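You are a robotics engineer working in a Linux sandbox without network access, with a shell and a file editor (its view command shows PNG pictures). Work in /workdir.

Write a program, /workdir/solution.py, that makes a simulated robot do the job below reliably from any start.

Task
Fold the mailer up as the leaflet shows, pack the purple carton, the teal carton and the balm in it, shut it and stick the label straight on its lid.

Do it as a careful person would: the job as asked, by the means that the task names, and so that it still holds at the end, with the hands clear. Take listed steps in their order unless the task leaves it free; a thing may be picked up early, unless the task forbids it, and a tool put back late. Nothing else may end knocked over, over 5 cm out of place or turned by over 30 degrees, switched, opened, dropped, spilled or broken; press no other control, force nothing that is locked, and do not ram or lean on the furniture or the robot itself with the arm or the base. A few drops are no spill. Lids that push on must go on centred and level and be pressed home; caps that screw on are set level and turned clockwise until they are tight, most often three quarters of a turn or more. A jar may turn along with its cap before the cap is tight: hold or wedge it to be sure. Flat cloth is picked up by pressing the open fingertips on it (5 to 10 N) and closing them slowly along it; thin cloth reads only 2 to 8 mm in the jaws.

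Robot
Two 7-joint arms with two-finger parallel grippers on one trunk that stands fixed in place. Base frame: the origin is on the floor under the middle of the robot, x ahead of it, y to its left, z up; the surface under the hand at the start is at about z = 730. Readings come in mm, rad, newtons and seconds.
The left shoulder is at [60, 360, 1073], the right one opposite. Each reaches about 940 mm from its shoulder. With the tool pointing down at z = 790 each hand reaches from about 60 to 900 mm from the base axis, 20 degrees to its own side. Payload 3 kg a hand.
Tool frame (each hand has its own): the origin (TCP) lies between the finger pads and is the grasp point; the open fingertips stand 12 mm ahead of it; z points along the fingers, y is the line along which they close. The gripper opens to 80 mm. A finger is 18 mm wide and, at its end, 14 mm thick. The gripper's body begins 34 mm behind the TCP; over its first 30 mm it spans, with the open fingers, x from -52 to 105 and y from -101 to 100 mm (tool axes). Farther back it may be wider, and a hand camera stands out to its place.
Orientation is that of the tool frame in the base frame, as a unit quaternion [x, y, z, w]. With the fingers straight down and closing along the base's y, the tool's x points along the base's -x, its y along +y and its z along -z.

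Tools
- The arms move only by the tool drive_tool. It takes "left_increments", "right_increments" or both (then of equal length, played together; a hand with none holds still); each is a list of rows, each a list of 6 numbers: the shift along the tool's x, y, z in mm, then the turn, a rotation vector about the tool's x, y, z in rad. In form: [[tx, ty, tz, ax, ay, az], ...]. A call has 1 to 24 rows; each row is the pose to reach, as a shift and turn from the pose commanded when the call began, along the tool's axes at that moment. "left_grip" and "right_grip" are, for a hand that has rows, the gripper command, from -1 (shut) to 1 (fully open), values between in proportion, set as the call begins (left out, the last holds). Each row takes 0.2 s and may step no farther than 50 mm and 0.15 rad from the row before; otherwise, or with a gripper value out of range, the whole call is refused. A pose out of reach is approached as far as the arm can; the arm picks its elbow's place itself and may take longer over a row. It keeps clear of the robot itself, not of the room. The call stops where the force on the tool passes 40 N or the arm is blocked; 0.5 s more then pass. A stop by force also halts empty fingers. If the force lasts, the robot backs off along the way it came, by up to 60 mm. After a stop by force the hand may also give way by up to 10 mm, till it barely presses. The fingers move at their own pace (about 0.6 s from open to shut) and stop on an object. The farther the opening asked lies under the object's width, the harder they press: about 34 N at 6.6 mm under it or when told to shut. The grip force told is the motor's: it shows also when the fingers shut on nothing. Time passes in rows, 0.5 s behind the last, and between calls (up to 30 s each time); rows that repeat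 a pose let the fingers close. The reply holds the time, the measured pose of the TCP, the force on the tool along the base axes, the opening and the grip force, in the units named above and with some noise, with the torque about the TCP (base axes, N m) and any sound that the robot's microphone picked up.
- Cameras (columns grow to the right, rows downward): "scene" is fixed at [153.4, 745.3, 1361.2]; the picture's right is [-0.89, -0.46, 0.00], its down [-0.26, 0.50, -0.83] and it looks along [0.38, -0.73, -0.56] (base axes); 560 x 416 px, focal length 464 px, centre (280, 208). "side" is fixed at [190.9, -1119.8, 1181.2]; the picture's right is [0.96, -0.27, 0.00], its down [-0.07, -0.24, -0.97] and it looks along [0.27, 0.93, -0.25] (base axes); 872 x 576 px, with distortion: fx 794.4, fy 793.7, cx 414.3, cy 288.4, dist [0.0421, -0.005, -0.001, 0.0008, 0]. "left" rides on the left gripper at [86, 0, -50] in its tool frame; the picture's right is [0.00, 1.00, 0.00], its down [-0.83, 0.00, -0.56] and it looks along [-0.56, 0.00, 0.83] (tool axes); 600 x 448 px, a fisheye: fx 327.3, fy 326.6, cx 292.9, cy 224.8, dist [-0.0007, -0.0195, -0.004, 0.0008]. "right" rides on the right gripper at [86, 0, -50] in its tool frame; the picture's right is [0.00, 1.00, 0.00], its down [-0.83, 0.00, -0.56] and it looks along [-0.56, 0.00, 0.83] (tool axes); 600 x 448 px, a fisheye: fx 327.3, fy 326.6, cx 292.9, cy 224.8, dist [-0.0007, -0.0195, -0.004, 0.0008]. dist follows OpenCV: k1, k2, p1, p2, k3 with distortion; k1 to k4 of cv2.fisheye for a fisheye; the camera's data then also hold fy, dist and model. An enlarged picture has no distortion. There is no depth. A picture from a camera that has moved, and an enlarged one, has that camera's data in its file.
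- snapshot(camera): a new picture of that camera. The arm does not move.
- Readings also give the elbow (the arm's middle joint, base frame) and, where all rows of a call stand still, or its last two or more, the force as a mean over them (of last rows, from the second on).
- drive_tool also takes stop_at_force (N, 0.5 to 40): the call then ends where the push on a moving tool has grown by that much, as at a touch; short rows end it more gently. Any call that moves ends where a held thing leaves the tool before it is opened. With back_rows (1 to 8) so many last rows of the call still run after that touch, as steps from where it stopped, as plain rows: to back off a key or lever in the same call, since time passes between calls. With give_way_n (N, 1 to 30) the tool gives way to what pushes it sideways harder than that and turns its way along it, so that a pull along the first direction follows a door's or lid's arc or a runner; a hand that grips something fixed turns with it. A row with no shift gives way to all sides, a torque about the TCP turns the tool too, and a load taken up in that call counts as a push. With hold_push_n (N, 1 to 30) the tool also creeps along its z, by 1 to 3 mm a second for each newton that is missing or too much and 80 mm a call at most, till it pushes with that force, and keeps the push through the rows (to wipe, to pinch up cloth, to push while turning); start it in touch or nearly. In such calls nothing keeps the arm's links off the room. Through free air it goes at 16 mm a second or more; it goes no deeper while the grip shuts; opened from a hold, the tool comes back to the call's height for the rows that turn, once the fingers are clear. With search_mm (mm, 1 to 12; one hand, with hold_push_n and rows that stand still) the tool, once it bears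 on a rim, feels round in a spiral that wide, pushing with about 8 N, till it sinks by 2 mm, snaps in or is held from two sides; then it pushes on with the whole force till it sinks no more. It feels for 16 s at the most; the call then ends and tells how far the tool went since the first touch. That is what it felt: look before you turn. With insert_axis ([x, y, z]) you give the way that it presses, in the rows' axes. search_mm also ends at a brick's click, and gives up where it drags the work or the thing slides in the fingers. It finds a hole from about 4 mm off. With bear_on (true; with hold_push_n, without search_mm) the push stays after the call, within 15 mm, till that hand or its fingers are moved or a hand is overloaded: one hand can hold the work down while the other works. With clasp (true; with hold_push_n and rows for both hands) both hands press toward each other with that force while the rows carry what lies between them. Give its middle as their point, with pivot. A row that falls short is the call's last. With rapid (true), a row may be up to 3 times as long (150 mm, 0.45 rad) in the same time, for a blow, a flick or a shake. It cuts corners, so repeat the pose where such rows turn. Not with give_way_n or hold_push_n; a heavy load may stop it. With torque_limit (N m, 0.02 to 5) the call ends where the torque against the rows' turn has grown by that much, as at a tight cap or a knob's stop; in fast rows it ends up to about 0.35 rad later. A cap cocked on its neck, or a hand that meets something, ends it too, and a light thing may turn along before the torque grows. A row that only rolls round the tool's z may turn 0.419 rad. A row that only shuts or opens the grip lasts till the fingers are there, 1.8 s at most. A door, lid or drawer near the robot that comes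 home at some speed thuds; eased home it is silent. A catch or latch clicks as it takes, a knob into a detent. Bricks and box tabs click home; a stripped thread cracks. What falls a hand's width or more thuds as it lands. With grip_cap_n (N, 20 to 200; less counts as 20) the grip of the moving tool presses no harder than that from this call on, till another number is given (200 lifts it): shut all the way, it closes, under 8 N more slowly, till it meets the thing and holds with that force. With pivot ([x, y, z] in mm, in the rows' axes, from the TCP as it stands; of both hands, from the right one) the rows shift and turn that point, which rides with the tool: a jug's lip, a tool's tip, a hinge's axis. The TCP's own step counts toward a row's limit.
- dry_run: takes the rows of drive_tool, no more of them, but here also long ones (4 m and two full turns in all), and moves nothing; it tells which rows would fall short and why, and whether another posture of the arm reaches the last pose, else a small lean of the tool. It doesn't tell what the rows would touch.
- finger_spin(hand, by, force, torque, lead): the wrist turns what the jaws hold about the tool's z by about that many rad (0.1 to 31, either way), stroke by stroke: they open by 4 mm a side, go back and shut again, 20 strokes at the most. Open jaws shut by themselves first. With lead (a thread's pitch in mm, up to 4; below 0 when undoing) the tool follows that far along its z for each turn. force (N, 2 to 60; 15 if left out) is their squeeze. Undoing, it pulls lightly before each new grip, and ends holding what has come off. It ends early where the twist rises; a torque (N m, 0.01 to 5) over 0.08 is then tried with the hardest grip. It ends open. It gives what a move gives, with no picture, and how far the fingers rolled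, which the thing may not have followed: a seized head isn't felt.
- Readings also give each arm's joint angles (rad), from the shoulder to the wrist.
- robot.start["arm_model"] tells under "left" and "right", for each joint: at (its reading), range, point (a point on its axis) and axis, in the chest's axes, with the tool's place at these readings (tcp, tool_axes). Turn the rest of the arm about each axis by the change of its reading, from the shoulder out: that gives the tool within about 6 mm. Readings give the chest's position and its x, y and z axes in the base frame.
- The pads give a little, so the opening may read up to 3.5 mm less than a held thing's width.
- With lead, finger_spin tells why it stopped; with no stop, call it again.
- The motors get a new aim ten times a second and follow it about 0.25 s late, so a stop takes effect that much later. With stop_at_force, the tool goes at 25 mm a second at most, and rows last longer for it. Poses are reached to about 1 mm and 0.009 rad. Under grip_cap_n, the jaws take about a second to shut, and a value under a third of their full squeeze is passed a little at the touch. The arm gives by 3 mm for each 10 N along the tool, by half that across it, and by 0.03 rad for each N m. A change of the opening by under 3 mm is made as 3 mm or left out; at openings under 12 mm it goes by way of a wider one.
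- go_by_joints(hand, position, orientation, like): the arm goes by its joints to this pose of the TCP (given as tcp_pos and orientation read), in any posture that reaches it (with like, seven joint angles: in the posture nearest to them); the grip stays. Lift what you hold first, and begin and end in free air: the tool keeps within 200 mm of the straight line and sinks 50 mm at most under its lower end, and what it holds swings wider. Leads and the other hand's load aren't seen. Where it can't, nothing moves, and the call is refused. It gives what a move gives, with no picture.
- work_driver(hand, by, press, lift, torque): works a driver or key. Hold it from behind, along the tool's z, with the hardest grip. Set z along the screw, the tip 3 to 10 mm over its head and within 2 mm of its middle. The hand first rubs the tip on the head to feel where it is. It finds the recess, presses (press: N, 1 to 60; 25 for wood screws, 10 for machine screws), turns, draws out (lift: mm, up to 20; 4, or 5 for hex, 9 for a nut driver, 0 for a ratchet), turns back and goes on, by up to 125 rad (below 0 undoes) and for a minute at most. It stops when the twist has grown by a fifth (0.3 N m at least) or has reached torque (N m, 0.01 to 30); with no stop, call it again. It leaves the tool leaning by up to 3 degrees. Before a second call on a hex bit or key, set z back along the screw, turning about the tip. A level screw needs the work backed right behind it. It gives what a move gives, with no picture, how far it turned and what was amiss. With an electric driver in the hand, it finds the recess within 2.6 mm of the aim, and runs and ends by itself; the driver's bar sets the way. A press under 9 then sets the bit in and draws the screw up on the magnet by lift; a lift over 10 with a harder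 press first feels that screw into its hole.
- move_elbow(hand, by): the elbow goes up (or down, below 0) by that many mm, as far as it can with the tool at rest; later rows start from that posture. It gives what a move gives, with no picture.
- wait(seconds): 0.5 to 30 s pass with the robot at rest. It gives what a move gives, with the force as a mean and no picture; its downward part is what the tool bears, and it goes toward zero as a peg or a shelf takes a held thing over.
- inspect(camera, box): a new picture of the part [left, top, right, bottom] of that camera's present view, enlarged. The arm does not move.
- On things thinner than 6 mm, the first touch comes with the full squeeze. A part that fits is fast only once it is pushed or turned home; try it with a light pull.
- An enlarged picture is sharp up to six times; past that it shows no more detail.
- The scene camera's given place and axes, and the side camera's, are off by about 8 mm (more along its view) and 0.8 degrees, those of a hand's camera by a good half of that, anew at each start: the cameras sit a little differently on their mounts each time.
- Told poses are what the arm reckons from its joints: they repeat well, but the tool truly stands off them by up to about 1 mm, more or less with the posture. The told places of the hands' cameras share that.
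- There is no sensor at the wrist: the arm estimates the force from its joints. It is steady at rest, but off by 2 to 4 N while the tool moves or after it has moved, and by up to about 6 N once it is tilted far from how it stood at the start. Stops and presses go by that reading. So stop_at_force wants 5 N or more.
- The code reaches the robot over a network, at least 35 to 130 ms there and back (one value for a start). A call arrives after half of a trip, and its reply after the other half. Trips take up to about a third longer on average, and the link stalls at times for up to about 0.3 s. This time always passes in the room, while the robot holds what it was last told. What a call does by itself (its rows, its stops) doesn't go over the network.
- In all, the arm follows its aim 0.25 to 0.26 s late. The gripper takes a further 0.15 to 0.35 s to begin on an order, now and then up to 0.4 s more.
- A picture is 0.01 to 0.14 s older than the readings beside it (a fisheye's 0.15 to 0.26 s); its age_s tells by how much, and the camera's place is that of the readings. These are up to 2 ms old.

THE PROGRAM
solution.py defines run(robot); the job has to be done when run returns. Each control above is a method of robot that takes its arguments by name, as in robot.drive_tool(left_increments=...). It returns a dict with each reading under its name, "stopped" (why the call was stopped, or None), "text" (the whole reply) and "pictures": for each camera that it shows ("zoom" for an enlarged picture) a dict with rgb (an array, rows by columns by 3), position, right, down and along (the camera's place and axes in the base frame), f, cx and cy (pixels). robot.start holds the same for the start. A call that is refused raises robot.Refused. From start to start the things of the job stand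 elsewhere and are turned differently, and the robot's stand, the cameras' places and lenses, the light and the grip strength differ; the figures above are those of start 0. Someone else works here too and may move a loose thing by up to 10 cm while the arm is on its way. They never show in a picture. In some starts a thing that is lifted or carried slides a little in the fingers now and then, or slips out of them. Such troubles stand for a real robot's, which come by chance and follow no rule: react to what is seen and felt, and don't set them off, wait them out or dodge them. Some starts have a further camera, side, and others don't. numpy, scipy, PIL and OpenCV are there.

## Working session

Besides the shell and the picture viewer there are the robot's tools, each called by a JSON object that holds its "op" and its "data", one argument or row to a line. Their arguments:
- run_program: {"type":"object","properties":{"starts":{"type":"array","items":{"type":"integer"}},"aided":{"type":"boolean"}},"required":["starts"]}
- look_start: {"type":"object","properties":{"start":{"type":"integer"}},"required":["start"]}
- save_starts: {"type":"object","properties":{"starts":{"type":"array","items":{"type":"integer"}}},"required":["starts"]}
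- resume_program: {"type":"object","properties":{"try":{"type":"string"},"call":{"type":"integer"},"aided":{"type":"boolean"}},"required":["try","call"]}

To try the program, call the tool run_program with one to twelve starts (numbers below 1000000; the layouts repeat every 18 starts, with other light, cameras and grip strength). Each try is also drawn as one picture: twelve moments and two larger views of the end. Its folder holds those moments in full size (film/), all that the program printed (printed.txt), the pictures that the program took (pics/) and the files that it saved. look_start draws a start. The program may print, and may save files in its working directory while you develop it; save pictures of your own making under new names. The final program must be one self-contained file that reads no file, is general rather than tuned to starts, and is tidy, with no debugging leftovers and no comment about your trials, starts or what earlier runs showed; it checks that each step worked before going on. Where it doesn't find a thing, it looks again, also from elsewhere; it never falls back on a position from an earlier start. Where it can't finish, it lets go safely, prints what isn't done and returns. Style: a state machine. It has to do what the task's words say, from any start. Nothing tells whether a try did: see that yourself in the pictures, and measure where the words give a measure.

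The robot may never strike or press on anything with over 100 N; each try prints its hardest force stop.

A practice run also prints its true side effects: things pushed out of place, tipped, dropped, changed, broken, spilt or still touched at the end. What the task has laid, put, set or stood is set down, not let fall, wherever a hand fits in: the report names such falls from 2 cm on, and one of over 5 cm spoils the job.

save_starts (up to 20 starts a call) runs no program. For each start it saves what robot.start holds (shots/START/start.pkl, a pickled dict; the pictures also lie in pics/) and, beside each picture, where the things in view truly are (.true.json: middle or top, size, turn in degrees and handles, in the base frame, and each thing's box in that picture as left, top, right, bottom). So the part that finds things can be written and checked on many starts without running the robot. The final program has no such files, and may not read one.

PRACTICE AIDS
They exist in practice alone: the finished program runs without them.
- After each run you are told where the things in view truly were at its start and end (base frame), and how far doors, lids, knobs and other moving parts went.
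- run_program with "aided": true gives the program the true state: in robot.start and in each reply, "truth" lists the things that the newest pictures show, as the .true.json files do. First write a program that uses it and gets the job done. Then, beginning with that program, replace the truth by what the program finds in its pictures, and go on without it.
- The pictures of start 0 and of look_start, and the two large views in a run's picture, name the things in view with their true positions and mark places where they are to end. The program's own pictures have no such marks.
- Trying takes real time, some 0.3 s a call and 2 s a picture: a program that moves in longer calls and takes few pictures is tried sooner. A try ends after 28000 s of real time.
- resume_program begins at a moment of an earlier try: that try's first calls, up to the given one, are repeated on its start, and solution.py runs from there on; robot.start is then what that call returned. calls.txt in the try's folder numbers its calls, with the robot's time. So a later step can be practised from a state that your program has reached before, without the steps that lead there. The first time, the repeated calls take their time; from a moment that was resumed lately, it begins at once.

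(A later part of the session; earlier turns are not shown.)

View /workdir/runs/134_start283/film.png

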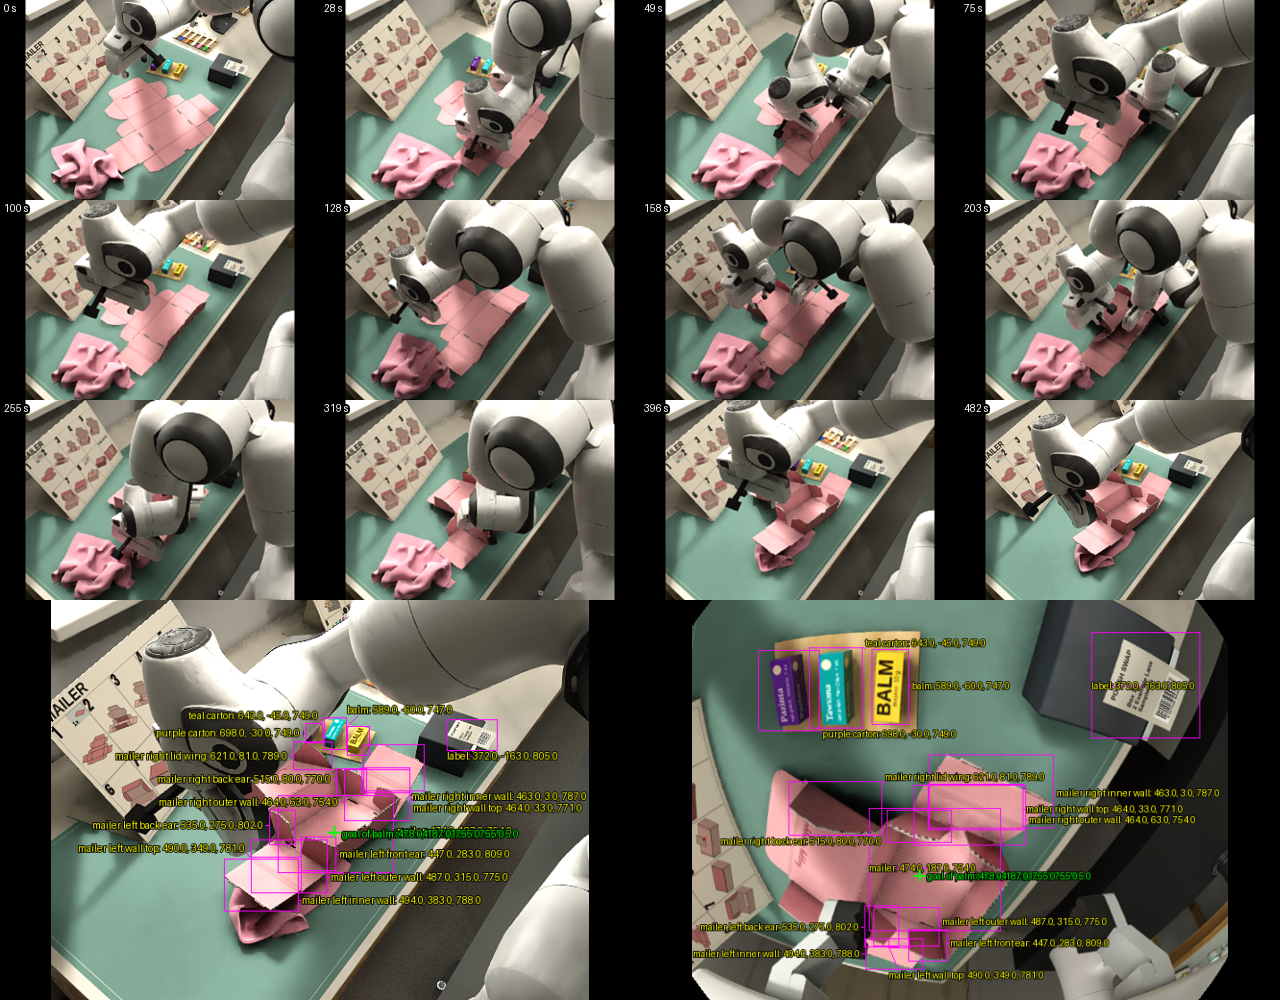

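```bash
cd /workdir && cat src/g_job.py | sed -n 1,480p
```

```text
# ------------------------------------------------------------------------------------ the job

TRIES = 6
PEELINGS = 9
AJAR = 10  # the least opening of the lid that shows in the outline of the box


class Job:
    """The state machine. Each state does one step, checks it and names the state that follows."""

    def __init__(self, robot):
        self.robot, self.arms = robot, Arms(robot)
        self.mounts, self.gains = {s: np.zeros(6) for s in HAND}, {}
        self.mailer = self.room = None
        self.heap = self.clearing = None  # where a cloth at the blank lay, and a place for the blank away from it
        self.station = None  # where the mailer has room for the present part of the job
        self.goods = make_goods()
        self.unsure = []  # lists of angles that creases may have had since they were last seen
        self.views = []  # the newest views of the mailer
        self.slant = 0  # how the fingers hold the label
        self.undone = ["folding", *(f"packing the {good.name}" for good in self.goods), "shutting", "labelling"]

    def run(self, state):
        visits, troubled = Counter(), False
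        while state:
            visits[state] += 1
            if visits[state] > TRIES:
                self.give_up(state)
                return
            try:
                if troubled:
                    self.recover(visits[state])
                state, troubled = self.step(state), False
            except Trouble as trouble:
                troubled = True
                print(f"{state[0]}: {trouble}")

    def step(self, state):
        return getattr(self, state[0])(*state[1:])

    def release(self):
        """Opens the fingers, unless they carry something, and takes the hands up from the work."""
        arms, paths = self.arms, {}
        for s in sorted(HAND, key=lambda s: -arms.pose(s)[2, 3]):
            if arms.pose(s)[2, 3] < TABLE + 195:
                arms.grip(s, max(30, arms.width(s) + 8))
                clear = drawn_back(arms.aim[s], 50)
                paths[s] = [clear, up(clear, max(0, TABLE + 200 - clear[2, 3]))]
        try:
            arms.move(paths, step=25)
        except Trouble:
            for s, path in paths.items():
                try:
                    arms.go(s, path[-1], step=25)
                except Trouble:
                    arms.call("move_elbow", hand=HAND[s], by=300)
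                    arms.swing(s, self.aside(s))

    def recover(self, attempt):
        """Lets go, looks anew and takes a shifted mailer back; each attempt begins in another posture."""
        self.release()
        self.arms.usual_roll = ROLLS[(attempt - 1) // 2 % len(ROLLS)]
        if self.room:
            self.observe()
        self.arms.usual_roll = ROLLS[0]
        if self.station is not None and not self.arms.carrying and self.opening() > 120:
            if not self.lies_at(self.station, 20, 8):
                self.slide_box(self.station)

    def put_back(self):
        """Takes what a hand carries back to where it was taken."""
        arms = self.arms
        for s, grasp in list(arms.carrying.items()):
            self.stand_by(-s)
            arms.go(s, arms.over(s, up(grasp, 20)))
            arms.go(s, grasp, step=10)
            arms.carrying.clear()

    def give_up(self, state):
        for action in (self.put_back, self.release):
            try:
                action()
            except Trouble as trouble:
                print(f"letting go: {trouble}")
        print(f"Gave up at the step {state[0]}. Not done: {', '.join(self.undone)}.")

    def tick_off(self, part):
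        self.undone = [other for other in self.undone if other != part]

    @staticmethod
    def require(condition, trouble):
        if not condition:
            raise Trouble(trouble)

    # ------------------------------------------------------------------------------ looking

    def pictures(self, sides=(LEFT, RIGHT)):
        self.arms.rest()
        hands = {s: (self.arms.pose(s), self.arms.width(s)) for s in HAND}
        pictures = {s: self.robot.snapshot(camera=HAND[s])["pictures"][HAND[s]] for s in sides}
        return [View(picture, s, hands, self.mounts, self.gains) for s, picture in pictures.items()]

    def lookout(self, s, yaw=80, side=200, height=260):
        x, y = moved(self.mailer.pose, [40, 0, 0])[:2]
        return put(downward(-yaw * s), TIP, [np.clip(x, 450, 600), y + s * side, TABLE + height])

    @staticmethod
    def aside(s):
        return frame([480, 560 * s, TABLE + 320], downward(-50 * s))

    def withdraw(self, **where):
        """Takes both hands up and apart, to where they look at the mailer from its sides."""
        arms, paths = self.arms, {}
        for s in sorted(HAND, key=lambda s: -arms.aim[s][2, 3]):
            goal = self.lookout(s, **where)
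            if arms.twisted(s, 1.2):
                arms.go(s, arms.over(s, goal)[0])
                arms.swing(s, goal)
            path = arms.over(s, goal)[:-1]
            paths[s] = path[1:] if arms.aim[s][2, 3] > TABLE + 190 else path
        arms.move(paths, 80)
        for s in HAND:
            if arms.twisted(s, 0.22):
                arms.swing(s, arms.aim[s])

    def stand_by(self, s):
        """Takes a hand out of the other's way."""
        if apart(self.arms.aim[s], self.aside(s))[0] > 20:
            self.arms.go(s, self.arms.over(s, self.aside(s)))

    def slack(self, mailer):
        """How far each crease may be from its last known angle."""
        def lifted(name):
            return any(abs(mailer.angles[crease]) > 4 for crease in lineage(name))

        slack = {name: 6.0 if lifted(name) else 0.7 for name in mailer.angles}
        slack.update({name: 10.0 for choice in self.unsure for name in choice[0]})
        return slack

    def locate(self, views):
        """The best fit of the mailer to some views; where it is not as expected, it is searched for."""
        def refined(guess):
            guess = best_folds(views, guess, self.unsure, self.room.cloth_body())
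            return Fit(views, guess, self.slack(guess))

        fit = refined(self.mailer)
        if fit.share < 0.8:
            fit = max(fit, refined(search_mailer(views, self.mailer)), key=lambda f: f.share)
        return fit

    def observe(self):
        """Finds the mailer and its folds anew, from further viewpoints if need be."""
        self.views = []
        for where in ({}, {"yaw": 40, "side": 170, "height": 330}, {"yaw": 110, "side": 240, "height": 240}):
            self.withdraw(**where)
            self.views = self.views[-2:] + self.pictures()
            fit = self.locate(self.views)
            if fit.share > 0.65 and fit.doubt < 1.5:
                self.mailer, self.unsure = fit.mailer, []
                return
        raise Trouble("the mailer is not found")

    def confirm(self):
        """A last look before the hands touch the mailer: it must still lie where it was seen."""
        arms, known = self.arms, self.mailer.place

        def unmoved(mailer, tolerance):
            return np.hypot(*(mailer.place - known)[:2]) < tolerance and abs(mailer.place - known)[2] < 0.6 * tolerance

        fit = Fit(self.pictures(), self.mailer, self.slack(self.mailer), reaches=(8, 5, 3, 2))
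        if sum(fit.expected.values()) < 25 or fit.share > 0.45 and unmoved(fit.mailer, min(5 + 2 * fit.doubt, 11)):
            return
        poses, widths, rolls = dict(arms.aim), dict(arms.aimed_width), {s: arms.roll(s) for s in HAND}
        self.observe()
        self.require(unmoved(self.mailer, 4), "the mailer has been moved")
        for s in HAND:
            if abs(arms.roll(s) - rolls[s]) > 0.7:
                arms.swing(s, arms.aim[s], rolls[s])
        arms.both(lambda s: arms.over(s, poses[s]), widths)

    def hover(self, poses, width=None, **options):
        """Brings hands from above to poses near the mailer, and makes sure that it is still there."""
        self.arms.move({s: self.arms.over(s, pose) for s, pose in poses.items()}, width, **options)
        self.confirm()

    def pinch(self, s):
        self.arms.grip(s, 0)
        self.require(self.arms.width(s) < 14, "the fingers do not close on the board")

    def angle(self, *crease):
        return self.mailer.angles[crease if len(crease) > 1 else crease[0]]

    def expect(self, angles, *choices):
        self.mailer = self.mailer.copy(angles=angles)
        self.unsure += choices

    # ------------------------------------------------------------------------------- states

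    def survey(self):
        """Finds the blank, the table's edge and the label, and calibrates the hand cameras."""
        arms, views = self.arms, []
        for x, y, yaw, lean, z in ((400, 185, 0, 14, 360), (520, 200, 80, 0, 290)):
            arms.both(lambda s: frame([x, 90 + s * y, TABLE + z], downward(-yaw * s, lean)), 80)
            views += self.pictures()
        for s in HAND:
            self.mounts[s][:] = 0
        self.mailer = Fit(views, find_blank(views), calibrate=True).mailer
        x, y = moved(self.mailer.pose, [40, 0, 0])[:2]
        for dx, dy, yaw, z in ((-50, 150, 50, 180), (70, 210, 0, 290)):
            arms.both(lambda s: frame([max(440, x + dx), min(y, 220) + s * dy, TABLE + z], downward(-yaw * s)))
            views += self.pictures()
        fit = Fit(views, self.mailer, calibrate=True, reaches=(10, 7, 5, 3, 3, 2, 2))
        self.require(fit.share > 0.6, "the blank is not found")
        edge = find_table_edge(views)
        self.require(edge, "the table's edge is not found")
        label = find_label(views, Plan(edge, 900, -500, 700, 4))
        self.require(label is not None, "the label is not found")
        self.mailer, self.room = fit.mailer, Room(edge, label)
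        self.room.update(views, self.mailer)
        if self.room.cloth_near(self.mailer):
            self.heap = self.room.plan.points[self.room.cloth > 0].mean(0)
            cloth = self.see_cloth()
            if len(cloth.contact):
                self.heap, self.clearing = cloth.middle, self.room.way_out(self.mailer, cloth.contact)
                return ("free_blank", 0)
        return ("slide_to_edge",)

    def see_cloth(self):
        arms = self.arms
        arms.go(LEFT, arms.over(LEFT, frame([*self.heap - (40, 90), TABLE + 330], downward(0, 10))), 80)
        return Cloth(*self.pictures([LEFT]), self.mailer)

    def free_blank(self, attempt):
        """Slides the blank away from a cloth that touches it."""
        if np.hypot(*(self.mailer.place - self.clearing)[:2]) > 15:
            self.drag([self.clearing])
            self.observe()
        return ("unhook_cloth", attempt)

    def unhook_cloth(self, attempt):
        """If the cloth has come along, one hand holds the blank while the other peels the hem back onto its heap."""
        arms, blank, cloth = self.arms, self.mailer.pose, self.see_cloth()
        if not len(cloth.contact) or attempt == PEELINGS:
            return ("replace_cloth",)
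        contact, path = cloth.contact.mean(0), cloth.peeling(LEFT if attempt % 3 == 2 else RIGHT)
        back = unit(self.heap - contact)
        for beyond, z in ((45, 100), (35, 55)):
            path.append(put(path[0][:3, :3], TIP, [*self.heap + beyond * back, TABLE + z]))
        u, v, _ = moved(inv(blank), [*contact - 200 * back, TABLE])
        hold = touching(downward(90, 8, -15), moved(blank, [np.clip(u, -95, 230), np.clip(v, -70, 70), CARD]))
        self.hover({LEFT: up(path[0], 90), RIGHT: up(hold, 90)}, {LEFT: 50, RIGHT: 0})
        arms.move({LEFT: up(path[0], 25), RIGHT: up(hold, 20)}, step=12)
        arms.go(LEFT, path[0], step=4, stop_at_force=18)
        arms.grip(LEFT, 0)
        arms.go(LEFT, path[1])
        arms.press(RIGHT, hold, 9)
        arms.pull(LEFT, path[2:], 8)
        arms.go(RIGHT, [up(hold, 30), self.lookout(RIGHT)])
        self.drop_cloth()
        self.observe()
        return ("free_blank", attempt + 1)

    def drop_cloth(self):
        """Lets the cloth go; while it clings to a finger, the fingers shut and open again low over its heap."""
        arms = self.arms
        high = up(arms.aim[LEFT], TABLE + 240 - arms.aim[LEFT][2, 3])
        for _ in range(TRIES):
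            arms.grip(LEFT, 80)
            arms.go(LEFT, high, step=20)
            if not self.pictures([LEFT])[0].draped(arms.pose(LEFT), arms.width(LEFT)):
                return
            high = frame([*self.heap, high[2, 3]], high[:3, :3])
            arms.go(LEFT, [high, up(high, -120)], step=20)
            arms.grip(LEFT, 0)
        raise Trouble("the cloth clings to a finger")

    def replace_cloth(self):
        """Draws a cloth that has been dragged along back to where it lay."""
        arms = self.arms
        for _ in range(3):
            cloth = self.see_cloth()
            shift = self.heap - cloth.middle
            if not cloth.patch.any() or np.linalg.norm(shift) < 30:
                break
            start, end = (put(downward(0), TIP, [*place, TABLE + 30])
                          for place in (cloth.middle, self.heap + 10 * unit(shift)))
            arms.go(LEFT, up(start, 50), 50)
            arms.go(LEFT, up(start, -24), step=6, stop_at_force=8)
            arms.grip(LEFT, 0)
            arms.pull(LEFT, [start, end], 14)
            self.drop_cloth()
        self.room.forget_under(cloth)
        self.observe()
        self.room.update(self.views, self.mailer)
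        return ("slide_to_edge",)

    def slide_to_edge(self):
        """Slides the blank square to the robot, with its front wall over the table's edge."""
        edge = self.room.edge
        for _ in range(10):
            goal = self.room.best_place("front", x_range=(edge + 80, edge + 110))
            x, y, yaw = self.mailer.place
            overhang = edge - moved(self.mailer.pose, [-LID_HINGE, -42, 0])[0]
            if abs(wrap(yaw)) < 4 and 9 < overhang < 50 and abs(x - goal[0]) < 25 and abs(y - goal[1]) < 20:
                return ("fold_front",)
            self.drag(self.room.route(self.mailer.place, goal)[1:6])
            self.observe()
            self.room.update(self.views, self.mailer)
        raise Trouble("the blank does not follow the fingers")

    def drag(self, places):
        arms, start = self.arms, self.mailer.place
        across = spin((0, 0, 1), -start[2] - wrap(places[-1][2] - start[2]) / 2)

        def hand(s, place, z):
            return on_table(*place) @ frame([30, 0, 0], across) @ touching(downward(-90 * s, 8), [0, s * 130, z])

        self.hover({s: hand(s, start, 90) for s in HAND}, 0)
        arms.both(lambda s: hand(s, start, 10), step=12)
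        arms.both(lambda s: hand(s, start, -2), step=3)
        arms.both(lambda s: [hand(s, place, -2) for place in places], step=8, turn=0.03)
        self.mailer = self.mailer.copy(places[-1])
        arms.both(lambda s: hand(s, places[-1], 60))

    def fold_front(self):
        """One hand holds the blank down; a finger of the other lifts the front wall and overbends it."""
        if self.angle("front") > 76:
            return ("make_room", "lid", "fold_wings")
        if self.angle("front") < 12 and moved(self.mailer.pose, [-LID_HINGE, -42, 0])[0] > self.room.edge - 6:
            return ("slide_to_edge",)
        arms, box, gap, start = self.arms, self.mailer.pose, 56, max(0, self.angle("front") - 5)
        hold = box @ touching(downward(-90, -5, 22), [39, 55, 2], 80)

        def lift(a, bite=0.0):
            depth, radius = (7, 62.5 - bite) if a <= 78 else (0, np.interp(a, [78, 110], [55.5, 46]))
            place = [-HALF_DEPTH - radius * cos(a) - 1.5 * sin(a), -42, 1.5 + radius * sin(a) - 1.5 * cos(a)]
            return box @ put(downward(90, -12, -15), [0, gap / 2, 12 - depth], place)

        self.hover({LEFT: up(hold, 80), RIGHT: up(lift(start, -8), 80)}, {LEFT: 80, RIGHT: gap})
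        arms.move({LEFT: up(hold, 8), RIGHT: up(lift(start, -8), 20)})
        arms.press(LEFT, hold, 8)
        self.expect({"front": 85}, sweep_of("front", 0, 100))
        arms.go(RIGHT, [lift(start, bite) for bite in (-8, 0, 3)], step=8)
        angles = [a for a in (5, 10, 15, 20, 30, 40, 50, 60, 70, 78, 90, 100, 110, 120, 130, 152) if a > start]
        arms.go(RIGHT, [lift(a, np.interp(a, [15, 45], [3, 0])) for a in angles], step=8)
        arms.wait(6)
        arms.go(RIGHT, [lift(a) for a in (137, 122, 107, 92)] + [lift(70, -6)], step=14)
        arms.both(lambda s: up(arms.aim[s], 90))
        self.observe()
        self.require(self.angle("front") > 76, "the front wall does not stand")
        return ("make_room", "lid", "fold_wings")

    def make_room(self, part, *then):
        """Takes the mailer to where the next part of the job has room."""
        for _ in range(3):
            self.station = self.room.best_place(part)
            if self.lies_at(self.station, 9, 3):
                break
            self.slide_box(self.station)
        return then

    def lies_at(self, place, distance, angle):
        off = self.mailer.place - place
        return np.abs(off[:2]).max() < distance and abs(wrap(off[2])) < angle

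    def slide_box(self, goal):
        """Slides the mailer by its front wall."""
        arms, box, pinch = self.arms, self.mailer.pose, front_pinch(RIGHT, -32, self.angle("front"), z=40)
        watch = self.lookout(LEFT, side=220 + max(0, goal[1] - box[1, 3]))
        self.hover({LEFT: watch, RIGHT: up(box @ pinch, 70)}, {RIGHT: 44}, grip_cap_n=200)
        arms.go(RIGHT, box @ pinch, step=15)
        self.pinch(RIGHT)
        arms.go(RIGHT, on_table(*goal) @ pinch, step=10, turn=0.04)
        self.mailer, self.station = self.mailer.copy(goal), goal
        arms.let_go(RIGHT)
        self.observe()
        self.room.update(self.views, self.mailer)

    def fold_wings(self):
        """Both hands squeeze the lid's wings up by their edges, then push them over."""
        arms, box, u, length, gap = self.arms, self.mailer.pose, 198, 54, 60

        def least():
            return min(self.angle("wing", s) for s in HAND)

        def edge(s, a, bite):
            place = [u, s * (WING_HINGE + (length - bite) * cos(a) + 1.5 * sin(a)), (length - bite) * sin(a) + 0.5]
            return box @ put(downward(0, 0, s * 4), [0, s * gap / 2, 12], place)

        def push(s, a, radius, lower=12.0):
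            v, z = WING_HINGE + radius * cos(a) + 1.5 * sin(a), 1.5 + radius * sin(a) - 1.5 * cos(a) - lower
            return box @ put(downward(-90 * s, 0, s * max(0, a - 90) * 0.2), [-9, 0, 12], [u, s * v, max(1, z)])

        if least() > 80:
            return ("fold_back",)
        if least() < 6:
            self.hover({s: up(edge(s, 0, -6), 60) for s in HAND}, gap)
            arms.both(lambda s: up(edge(s, 0, -6), 6))
            self.expect({("wing", s): 10 for s in HAND}, *(sweep_of(("wing", s), 0, 30) for s in HAND))
            arms.both(lambda s: [edge(s, 0, -6), edge(s, 0, 6.5)], step=4)
            arms.both(lambda s: [edge(s, a, 6.5) for a in (8, 16, 24, 31)], step=5)
            arms.both(lambda s: [edge(s, 20, 1), edge(s, 12, -8), up(edge(s, 12, -8), 35)], step=12)
            self.observe()
            self.require(least() >= 6, "a wing does not rise")
            box = self.mailer.pose
        self.hover({s: up(push(s, 0, length + 6), 60) for s in HAND}, 0)
        arms.both(lambda s: up(push(s, 0, length + 6), 8))
        arms.both(lambda s: push(s, 0, length + 6), step=4)
        self.expect({("wing", s): 96 for s in HAND}, *(sweep_of(("wing", s), 0, 120, 12) for s in HAND))
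        rising = [(a, length - bite) for a, bite in ((5, 1), (15, 2), (30, 2), (45, 1), (60, 0), (75, 0))]
        falling = [(a, 42, 0) for a in (90, 100, 110, 120, 130, 140, 150, 158, 162, 165, 167, 169)]
        arms.both(lambda s: [push(s, *p) for p in rising + falling], step=8)
        arms.wait(2)
        arms.both(lambda s: [push(s, a, 42, 0) for a in range(160, 79, -20)] + [up(push(s, 80, 42, 0), 40)], step=16)
        self.observe()
        self.require(least() > 80, "a wing does not stand")
        return ("fold_back",)

    def fold_back(self):
        """Breaks the back wall's creases with a grip close to them, then overbends them with the hands apart."""
        if self.angle("back") < 6:
            self.carry_lid(25, 26, (8, 16, 24, 32, 40, 50, 60, 72), 2, (45, 20))
            self.require(self.angle("back") >= 6, "the back wall does not rise")
        if self.angle("back") < 58:
            self.carry_lid(-27, 52, (16, 24, 32, 40, 50, 65, 80, 100, 115, 128, 140, 150), 7, (130, 110, 90))
        self.require(self.angle("back") >= 58, "the back wall does not stand")
        return ("make_room", "sides", "fold_ears", RIGHT)

    def carry_lid(self, hold_at, grip_at, forth, seconds, back):
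        """One hand holds the base down; the other carries the level lid over it by a wing, and back.

        The wing's edge bears on the hand's body, which keeps it from turning in the fingers.
        """
        arms, box = self.arms, self.mailer.pose
        start, slope = self.angle("back"), self.angle("back") + self.angle("lid")
        hold = box @ touching(downward(0, -6, 3.5), [hold_at, 11, CARD], 80)

        def wing(wall, lid_slope=0.0):
            grip = put(downward(0, 24), TIP, [LID_HINGE + grip_at, WING_HINGE, 22 - grip_at / 17])
            return box @ lid_frame(wall, lid_slope) @ grip

        self.hover({LEFT: up(wing(start, slope), 80), RIGHT: up(hold, 100)}, {LEFT: 40, RIGHT: 80})
        arms.move({LEFT: wing(start, slope), RIGHT: up(hold, 10)}, step=15)
        self.pinch(LEFT)
        arms.press(RIGHT, hold, 9)
        self.expect({"back": 0.8 * back[-1], "lid": -back[-1], ("wing", LEFT): 90}, back_shapes())
        arms.go(LEFT, [wing(a) for a in forth if a > start], step=5)
        arms.wait(seconds)
        arms.go(LEFT, [wing(a) for a in back], step=10)
        arms.let_go(LEFT)
        arms.go(RIGHT, up(hold, 110))
        self.observe()

    def fold_ears(self, s):
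        """One hand holds the far side flap down while the other twists both ears of a side in."""
        def standing_out():
            return [end for end in (FRONT, BACK) if self.angle("ear", s, end) < 72]

        if standing_out():
            arms = self.arms
            hold = self.mailer.pose @ touching(downward(90 * s, 8, s * 15), [0, -s * 195, CARD])
            self.hover({-s: up(hold, 90)}, 0)
            arms.go(-s, up(hold, 12))
            arms.press(-s, hold, 8)
            for end in standing_out():
                self.twist_ear(s, end)
            arms.go(-s, up(hold, 110))
            self.observe()
            self.require(not standing_out(), "an ear still stands out")
        return ("fold_ears", LEFT) if s == RIGHT else ("crease_side", RIGHT)

    def twist_ear(self, s, end):
        arms, box, wall, now = self.arms, self.mailer.pose, self.angle(WALL[end]), self.angle("ear", s, end)
        yaw, lean, least = {(LEFT, BACK): (-90, 12, -15), (RIGHT, BACK): (90, 12, -15),
                            (LEFT, FRONT): (90, 0, 14), (RIGHT, FRONT): (90, 0, -4)}[s, end]
        start = max(now, least)

        def ear(turn, wall_angle=87.0):
            swing = about((0, 0, s * end), (end * HALF_DEPTH, s * EAR_HINGE, 0), turn)
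```

```bash
cd /workdir && cat src/e_arms.py && cat src/d_room.py
```

```text
# ------------------------------------------------------------------------------------- moving

STIFFNESS = 2.2  # N for each mm that an arm gives
SHOULDER = {s: np.array([60.0, 360.0 * s]) for s in HAND}
ROLLS = (0.25, 0.6, -0.3)  # rolls of the upper arm (rad), the best for keeping the wrists apart first


class Trouble(Exception):
    """A step did not go as planned."""


class Arms:
    """Drives the hands through poses given in the base frame."""

    def __init__(self, robot):
        self.robot, self.last = robot, robot.start
        self.aim = {s: self.pose(s) for s in HAND}
        self.aimed_width = dict.fromkeys(HAND, 80)
        self.carrying = {}  # for each hand that carries something, the pose at which it took it
        self.usual_roll = ROLLS[0]

    def pose(self, s):
        turn = Rotation.from_quat(self.last[HAND[s] + "_orientation"]).as_matrix()
        return frame(self.last[HAND[s] + "_tcp_pos"], turn)

    def width(self, s):
        return self.last[HAND[s] + "_gripper_width"]

    def force(self, s):
        return np.array(self.last[HAND[s] + "_ft_force"])

    def call(self, tool, **arguments):
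        try:
            self.last = getattr(self.robot, tool)(**arguments)
        except self.robot.Refused as refusal:
            raise Trouble(f"{tool} was refused: {refusal}") from None

    def wait(self, seconds):
        self.call("wait", seconds=seconds)

    def rest(self):
        """Lets the hands come to rest in free air, and takes up any offset from their aims."""
        self.wait(0.5)
        for s in HAND:
            distance, angle = apart(self.aim[s], self.pose(s))
            if distance > 1.8 or angle > 0.015:
                self.aim[s] = self.pose(s)

    def rows(self, paths, step, turn):
        """Cuts the hands' paths into equally many short steps."""
        paths = {s: [path] if isinstance(path, np.ndarray) else list(path) for s, path in paths.items()}
        rows, previous = [], {s: self.aim[s] for s in paths}
        for k in range(max(map(len, paths.values()), default=0)):
            goal = {s: path[min(k, len(path) - 1)] for s, path in paths.items()}
            gaps = [apart(previous[s], goal[s]) for s in paths]
            n = max(1, *(math.ceil(max(distance / step, angle / turn)) for distance, angle in gaps))
            rows += [{s: between(previous[s], goal[s], i / n) for s in paths} for i in range(1, n + 1)]
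            previous = goal
        return rows

    def increments(self, s, poses):
        changes = [inv(self.aim[s]) @ pose for pose in poses]
        return {HAND[s] + "_increments": [[*map(float, c[:3, 3]), *map(float, rotvec(c[:3, :3]))] for c in changes]}

    def reaches(self, s, poses):
        return "fall short" not in self.robot.dry_run(**self.increments(s, poses))["text"]

    def drive(self, rows, widths, options):
        arguments = dict(options)
        for s in rows[0]:
            arguments.update(self.increments(s, [row[s] for row in rows]))
            if widths.get(s) is not None and s not in self.carrying:
                self.aimed_width[s] = widths[s]
                arguments[HAND[s] + "_grip"] = float(np.clip(widths[s] / 40 - 1, -1, 1))
        self.call("drive_tool", **arguments)
        self.aim.update(rows[-1])

    def move(self, paths, width=None, step=40, turn=0.14, retries=2, **options):
        """Runs one pose or a list of poses for each hand named. An overload is tried again slowly."""
        widths = width if isinstance(width, dict) else dict.fromkeys(paths, width)
        rows = self.rows(paths, step, turn)
        while rows:
            before, batch = dict(self.aim), rows[:24]
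            self.drive(batch, widths, options)
            text = self.last["text"]
            if "out of reach" in text:
                self.aim.update({s: self.pose(s) for s in paths if apart(self.aim[s], self.pose(s))[0] > 12})
                raise Trouble("a pose is out of reach")
            if not self.last["stopped"]:
                rows = rows[24:]
                continue
            overload = "force on the tool passed" in text
            if "left the tool" in text:
                self.carrying.clear()
            self.aim.update({s: self.pose(s) for s in (HAND if overload else paths)})
            if "hold_push_n" in options or "stop_at_force" in options:
                return
            row = re.search(r"row (\d+)", text)
            if not overload or not retries or not row:
                raise Trouble(f"the arm was stopped: {self.last['stopped']}")
            retries -= 1
            for s in HAND:
                if s not in paths and apart(before[s], self.aim[s])[0] > 2:
                    self.move({s: before[s]}, step=4, retries=0)
            done = int(row.group(1))
            self.move(batch[done - 1], widths, step=3, turn=0.05, retries=0, **options)
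            rows = rows[done:]

    def go(self, s, path, width=None, **options):
        self.move({s: path}, width, **options)

    def both(self, path_of, width=None, **options):
        self.move({s: path_of(s) for s in HAND}, width, **options)

    def grip(self, s, width, **options):
        self.go(s, self.aim[s], width, **options)

    def press(self, s, touch, depth):
        """Presses the fingertips down, from the pose at which they just touch."""
        inward = unit(SHOULDER[s] - touch[:2, 3])
        self.go(s, up(touch, 6))
        self.go(s, [touch, frame([*(0.3 * depth * inward), -depth]) @ touch], step=3)

    def pull(self, s, path, limit):
        """Follows a path bit by bit, and ends where a force over a limit lasts."""
        for row in self.rows({s: path}, 18, 0.14):
            self.move(row, step=9)
            if np.linalg.norm(self.force(s)) > limit:
                self.wait(1.5)
                if np.linalg.norm(self.force(s)) > limit:
                    return

    def let_go(self, s, width=30, rise=45):
        self.grip(s, width)
        clear = drawn_back(self.aim[s], 35)
        self.go(s, [clear, up(clear, rise)])

    def over(self, s, pose, height=TABLE + 200):
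        """A path to a pose that keeps above the work on its way."""
        start, end = (up(p, max(0, height - p[2, 3])) for p in (self.aim[s], pose))
        middle = between(start, end, 0.5)
        if abs(twist(start) - twist(end)) > 140:
            middle[:3, :3] = downward((twist(start) + twist(end)) / 2)
        return [start, middle, end, pose]

    def swing(self, s, pose, roll=None, forearm=0.0):
        """Goes to a pose by the joints, with the elbow up and the upper arm and the forearm at their rolls (rad)."""
        roll = self.usual_roll if roll is None else roll
        swivel = -s * math.radians(bearing(pose[:2, 3] - SHOULDER[s]))
        goal = {"hand": HAND[s], "position": [*map(float, pose[:3, 3])],
                "orientation": [*map(float, Rotation.from_matrix(pose[:3, :3]).as_quat())],
                "like": [swivel - roll, 0, roll, 2.3, forearm, 0.9, swivel + s * math.radians(twist(pose)) - forearm]}
        try:
            self.call("go_by_joints", **goal)
        except Trouble:
            self.go(s, self.over(s, pose))
            self.call("go_by_joints", **goal)
        self.aim[s] = pose if apart(pose, self.pose(s))[0] < 5 else self.pose(s)

    def roll(self, s):
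        return self.last[HAND[s] + "_joint angles"][2]

    def forearm(self, s):
        return self.last[HAND[s] + "_joint angles"][4]

    def twisted(self, s, limit):
        """Whether the upper arm has crept away from its usual roll."""
        return abs(self.roll(s) - self.usual_roll) > limit


# ---------------------------------------------------------------------------- finding work space

SHELF = 185.0  # what overhangs the table must end before the robot's own shelf
NEAREST = 345.0  # a hand that points down comes no closer to the robot
CLOTH_AREA = 100.0 ** 2  # the least that a cloth covers
FOLDS = 25.0  # mean height of a crumpled cloth
BLANK = [panel.outline for panel in PANELS.values()]

# For each part of the job: the table that the mailer needs, where fingertips reach down to the table
# beside it, what the hands sweep at a low height, and where the arms reach it best.
SPACE = {
    "front": (BLANK, [], [rectangle(-130, 190, -170, 190)], (470, 135)),
    "lid": (BLANK, [rectangle(183, 213, 141, 168), rectangle(183, 213, -168, -141)],
            [rectangle(95, 300, -190, 190), rectangle(180, 220, -268, 268)], (470, 125)),
    "sides": ([rectangle(-63, 63, -232, 232), rectangle(-63, 252, -92, 92)], [],
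              [rectangle(-105, 105, -248, 248), rectangle(100, 190, -180, 180)], (478, 125)),
    "shutting": ([rectangle(-65, 240, -100, 100), rectangle(240, 290, 0, 80)], [],
                 [rectangle(-195, 240, -130, 100), rectangle(60, 235, -230, -100)], (460, 115)),
}


def grown(mask, cells):
    change = cv2.dilate if cells > 0 else cv2.erode
    return change(mask.astype(np.uint8), np.ones((2 * abs(cells) + 1,) * 2, np.uint8))


def opened(mask, cells):
    return cv2.morphologyEx(mask.astype(np.uint8), cv2.MORPH_OPEN, np.ones((cells, cells), np.uint8))


class Cloth:
    """A cloth of the board's colour beside the flat blank: its middle, and where it meets the blank's rim."""

    def __init__(self, view, blank):
        self.plan, self.blank = Plan(150, 900, -150, 750, 3), blank
        self.patch = self.largest_patch(view, TABLE + CARD)
        shade = self.plan.from_above([view], TABLE + FOLDS, lambda _: view.tone[..., 0])
        folds = np.hypot(*np.gradient(shade)) * grown(self.largest_patch(view, TABLE + FOLDS), -2)
        self.middle = np.tensordot(folds, self.plan.points) / (folds.sum() + 1e-9)
        rim, outward = (np.vstack([getattr(panel, part) for panel in PANELS.values()]) for part in ("rim", "outward"))
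        beyond = [moved(blank.pose, at_height(rim + distance * outward, 0))[:, :2] for distance in (0, 7, 14)]
        touched = self.plan.read(self.patch, beyond[1:]).min(0) > 0.5
        self.contact, self.outward = beyond[0][touched], (beyond[1] - beyond[0])[touched]

    def largest_patch(self, view, z):
        pink = self.plan.from_above([view], z, lambda _: (view.chroma > PINK) * (1 - view.silhouette(self.blank)))
        _, labels, stats, _ = cv2.connectedComponentsWithStats(opened(pink > 0.5, 3))
        largest = labels == 1 + np.argmax([*stats[1:, cv2.CC_STAT_AREA], CLOTH_AREA / self.plan.cell ** 2])
        return grown(grown(largest, 4), -4).astype(np.float32)

    def hem(self, side):
        """The nearest point of the hem on one side of the contact with room for the fingers, and the way inward."""
        plan, contact = self.plan, self.contact.mean(0)
        border = self.patch > grown(self.patch, -1)
        inward = np.dstack(np.gradient(cv2.GaussianBlur(self.patch, (0, 0), 2)))[border]
        inward /= np.linalg.norm(inward, axis=1, keepdims=True) + 1e-9
        points, gap = plan.points[border], plan.gap(plan.under(self.blank))
        room = np.min([plan.read(gap, points + depth * inward) for depth in (-22, 0, 20, 40)], 0)
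        across = (points - contact) @ ((self.middle - contact)[::-1] * (-side, side))
        best = np.argmin(np.linalg.norm(points - contact, axis=1) + 1000 * ((room < 13) | (across < 0)))
        return points[best], inward[best]

    def peeling(self, side):
        """Poses that pinch the hem beside the contact and peel it up along the rim."""
        point, inward = self.hem(side)
        nearest = np.argsort(np.linalg.norm(self.contact - point, axis=1))[:3]
        along = heading(bearing(self.outward[nearest].sum(0)) + 90)
        along *= np.sign(along @ inward)
        places = [[*point + 7 * inward + distance * along, TABLE + z]
                  for distance, z in ((0, 0), (0, 10), (8, 26), (25, 38), (60, 48), (130, 55))]
        return [put(downward(bearing(inward) % 180 - 90), TIP, [max(x, NEAREST), y, z]) for x, y, z in places]


class Room:
    """A map of what stands around the mailer."""

    def __init__(self, edge, label):
        self.edge, self.label = edge, label
        self.plan = Plan(60, 1100, -450, 750, 5)
        self.mat, self.lain, self.pink = np.zeros((3, *self.plan.shape), bool)
        self.cloth = self.things = self.tall_things = None

    def update(self, views, mailer):
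        """Free is where the mat has been seen, where the mailer has lain, and before the table's edge."""
        plan, x = self.plan, self.plan.points[..., 0]
        green, seen = plan.tally(views, TABLE, lambda view: view.chroma < GREEN)
        pink, _ = plan.tally(views, TABLE, lambda view: view.chroma > 2 * PINK)
        self.mat |= green >= np.clip(seen - 1, 1, 2)
        covered = grown(plan.under(mailer), 1) > 0
        self.lain |= covered
        self.pink = np.where(seen > 0, (pink > 0.6 * seen) & ~covered, self.pink)
        taken = opened(~self.mat & ~self.lain & (x > self.edge + 25), 4)
        self.cloth = np.zeros(plan.shape, np.uint8)
        for contour in cv2.findContours(opened(taken * self.pink, 5), cv2.RETR_EXTERNAL, cv2.CHAIN_APPROX_SIMPLE)[0]:
            if cv2.contourArea(contour) * plan.cell ** 2 > CLOTH_AREA:
                cv2.fillConvexPoly(self.cloth, cv2.convexHull(contour), 1)
        feeder = plan.paint([moved(on_table(*self.label), at_height(FEEDER, 0))])
        self.things = self.nearness(taken | self.cloth | feeder | (x < SHELF))
        self.tall_things = self.nearness(feeder | grown(self.cloth, -4))

    def forget_under(self, cloth):
        """What a cloth covers now is no longer free."""
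        bare = cloth.plan.read(cloth.patch, self.plan.points) < 0.5
        self.mat, self.lain = self.mat & bare, self.lain & bare

    def distance(self, point):
        return np.linalg.norm(self.plan.points - point[:2], axis=2)

    def nearness(self, taken):
        return np.exp(-self.plan.gap(taken) / 8) + np.minimum(self.plan.gap(1 - taken), 50) / 5

    def crowding(self, shape, yaw):
        """For each place of a shape, how much it comes near or into other things."""
        return self.plan.sweep(self.things, self.plan.stamp(shape, yaw), outside=10)

    def cheapest(self, cost, yaw):
        return np.array([*self.plan.points[np.unravel_index(cost.argmin(), cost.shape)], yaw])

    def best_place(self, part, x_range=(0, np.inf)):
        """A place, square to the robot, with room for a part of the job and near to where the arms work best."""
        table, tips, hands, wish = SPACE[part]
        x, y = np.moveaxis(self.plan.points, 2, 0)
        cost = self.crowding(table, 0) + self.plan.sweep(self.tall_things, self.plan.stamp(hands, 0))
        cost += 4 * sum(self.crowding([tip], 0) for tip in tips)
        cost += ((x - wish[0]) / 8) ** 2 + ((y - wish[1]) / 22) ** 2
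        cost[(x < x_range[0]) | (x > x_range[1])] = np.inf
        return self.cheapest(cost, 0.0)

    def cloth_body(self):
        """Points that span the cloth."""
        return np.vstack([self.plan.level(TABLE + z)[grown(self.cloth, cells) > 0] for z, cells in ((0, 2), (50, -4))])

    def cloth_near(self, blank):
        return (self.cloth * (self.plan.gap(self.plan.under(blank)) < 30)).any()

    def way_out(self, blank, contact):
        """A place for the blank that is clear of the points at which something touches it."""
        yaw = blank.place[2]
        touched = np.min([self.distance(point) for point in contact], 0) < 45
        covered = self.plan.sweep(self.nearness(touched.astype(np.uint8)), self.plan.stamp(BLANK, yaw))
        cost = self.crowding(BLANK, yaw) + 0.3 * covered + 0.3 * self.distance(blank.place)
        cost[self.plan.points[..., 0] < self.edge + 100] = np.inf
        return self.cheapest(cost, yaw)

    def route(self, start, goal):
        """Places that take the flat blank to a goal: first into the clear, then turning bit by bit."""
        turn = wrap(goal[2] - start[2])
        steps = math.ceil(abs(turn) / 9)
        places = [np.array([*start[:2], goal[2] - turn])]
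        for k in range(steps if steps > 1 else 0):
            yaw = goal[2] - turn * (1 - k / steps)
            here = places[-1]
            swung = here[:2] + 50 * (heading(here[2]) - heading(yaw))
            cost = self.crowding(BLANK, yaw) + 0.5 * self.distance(swung) + 0.3 * self.distance(goal)
            places.append(self.cheapest(cost, yaw))
        return places + [goal]
```

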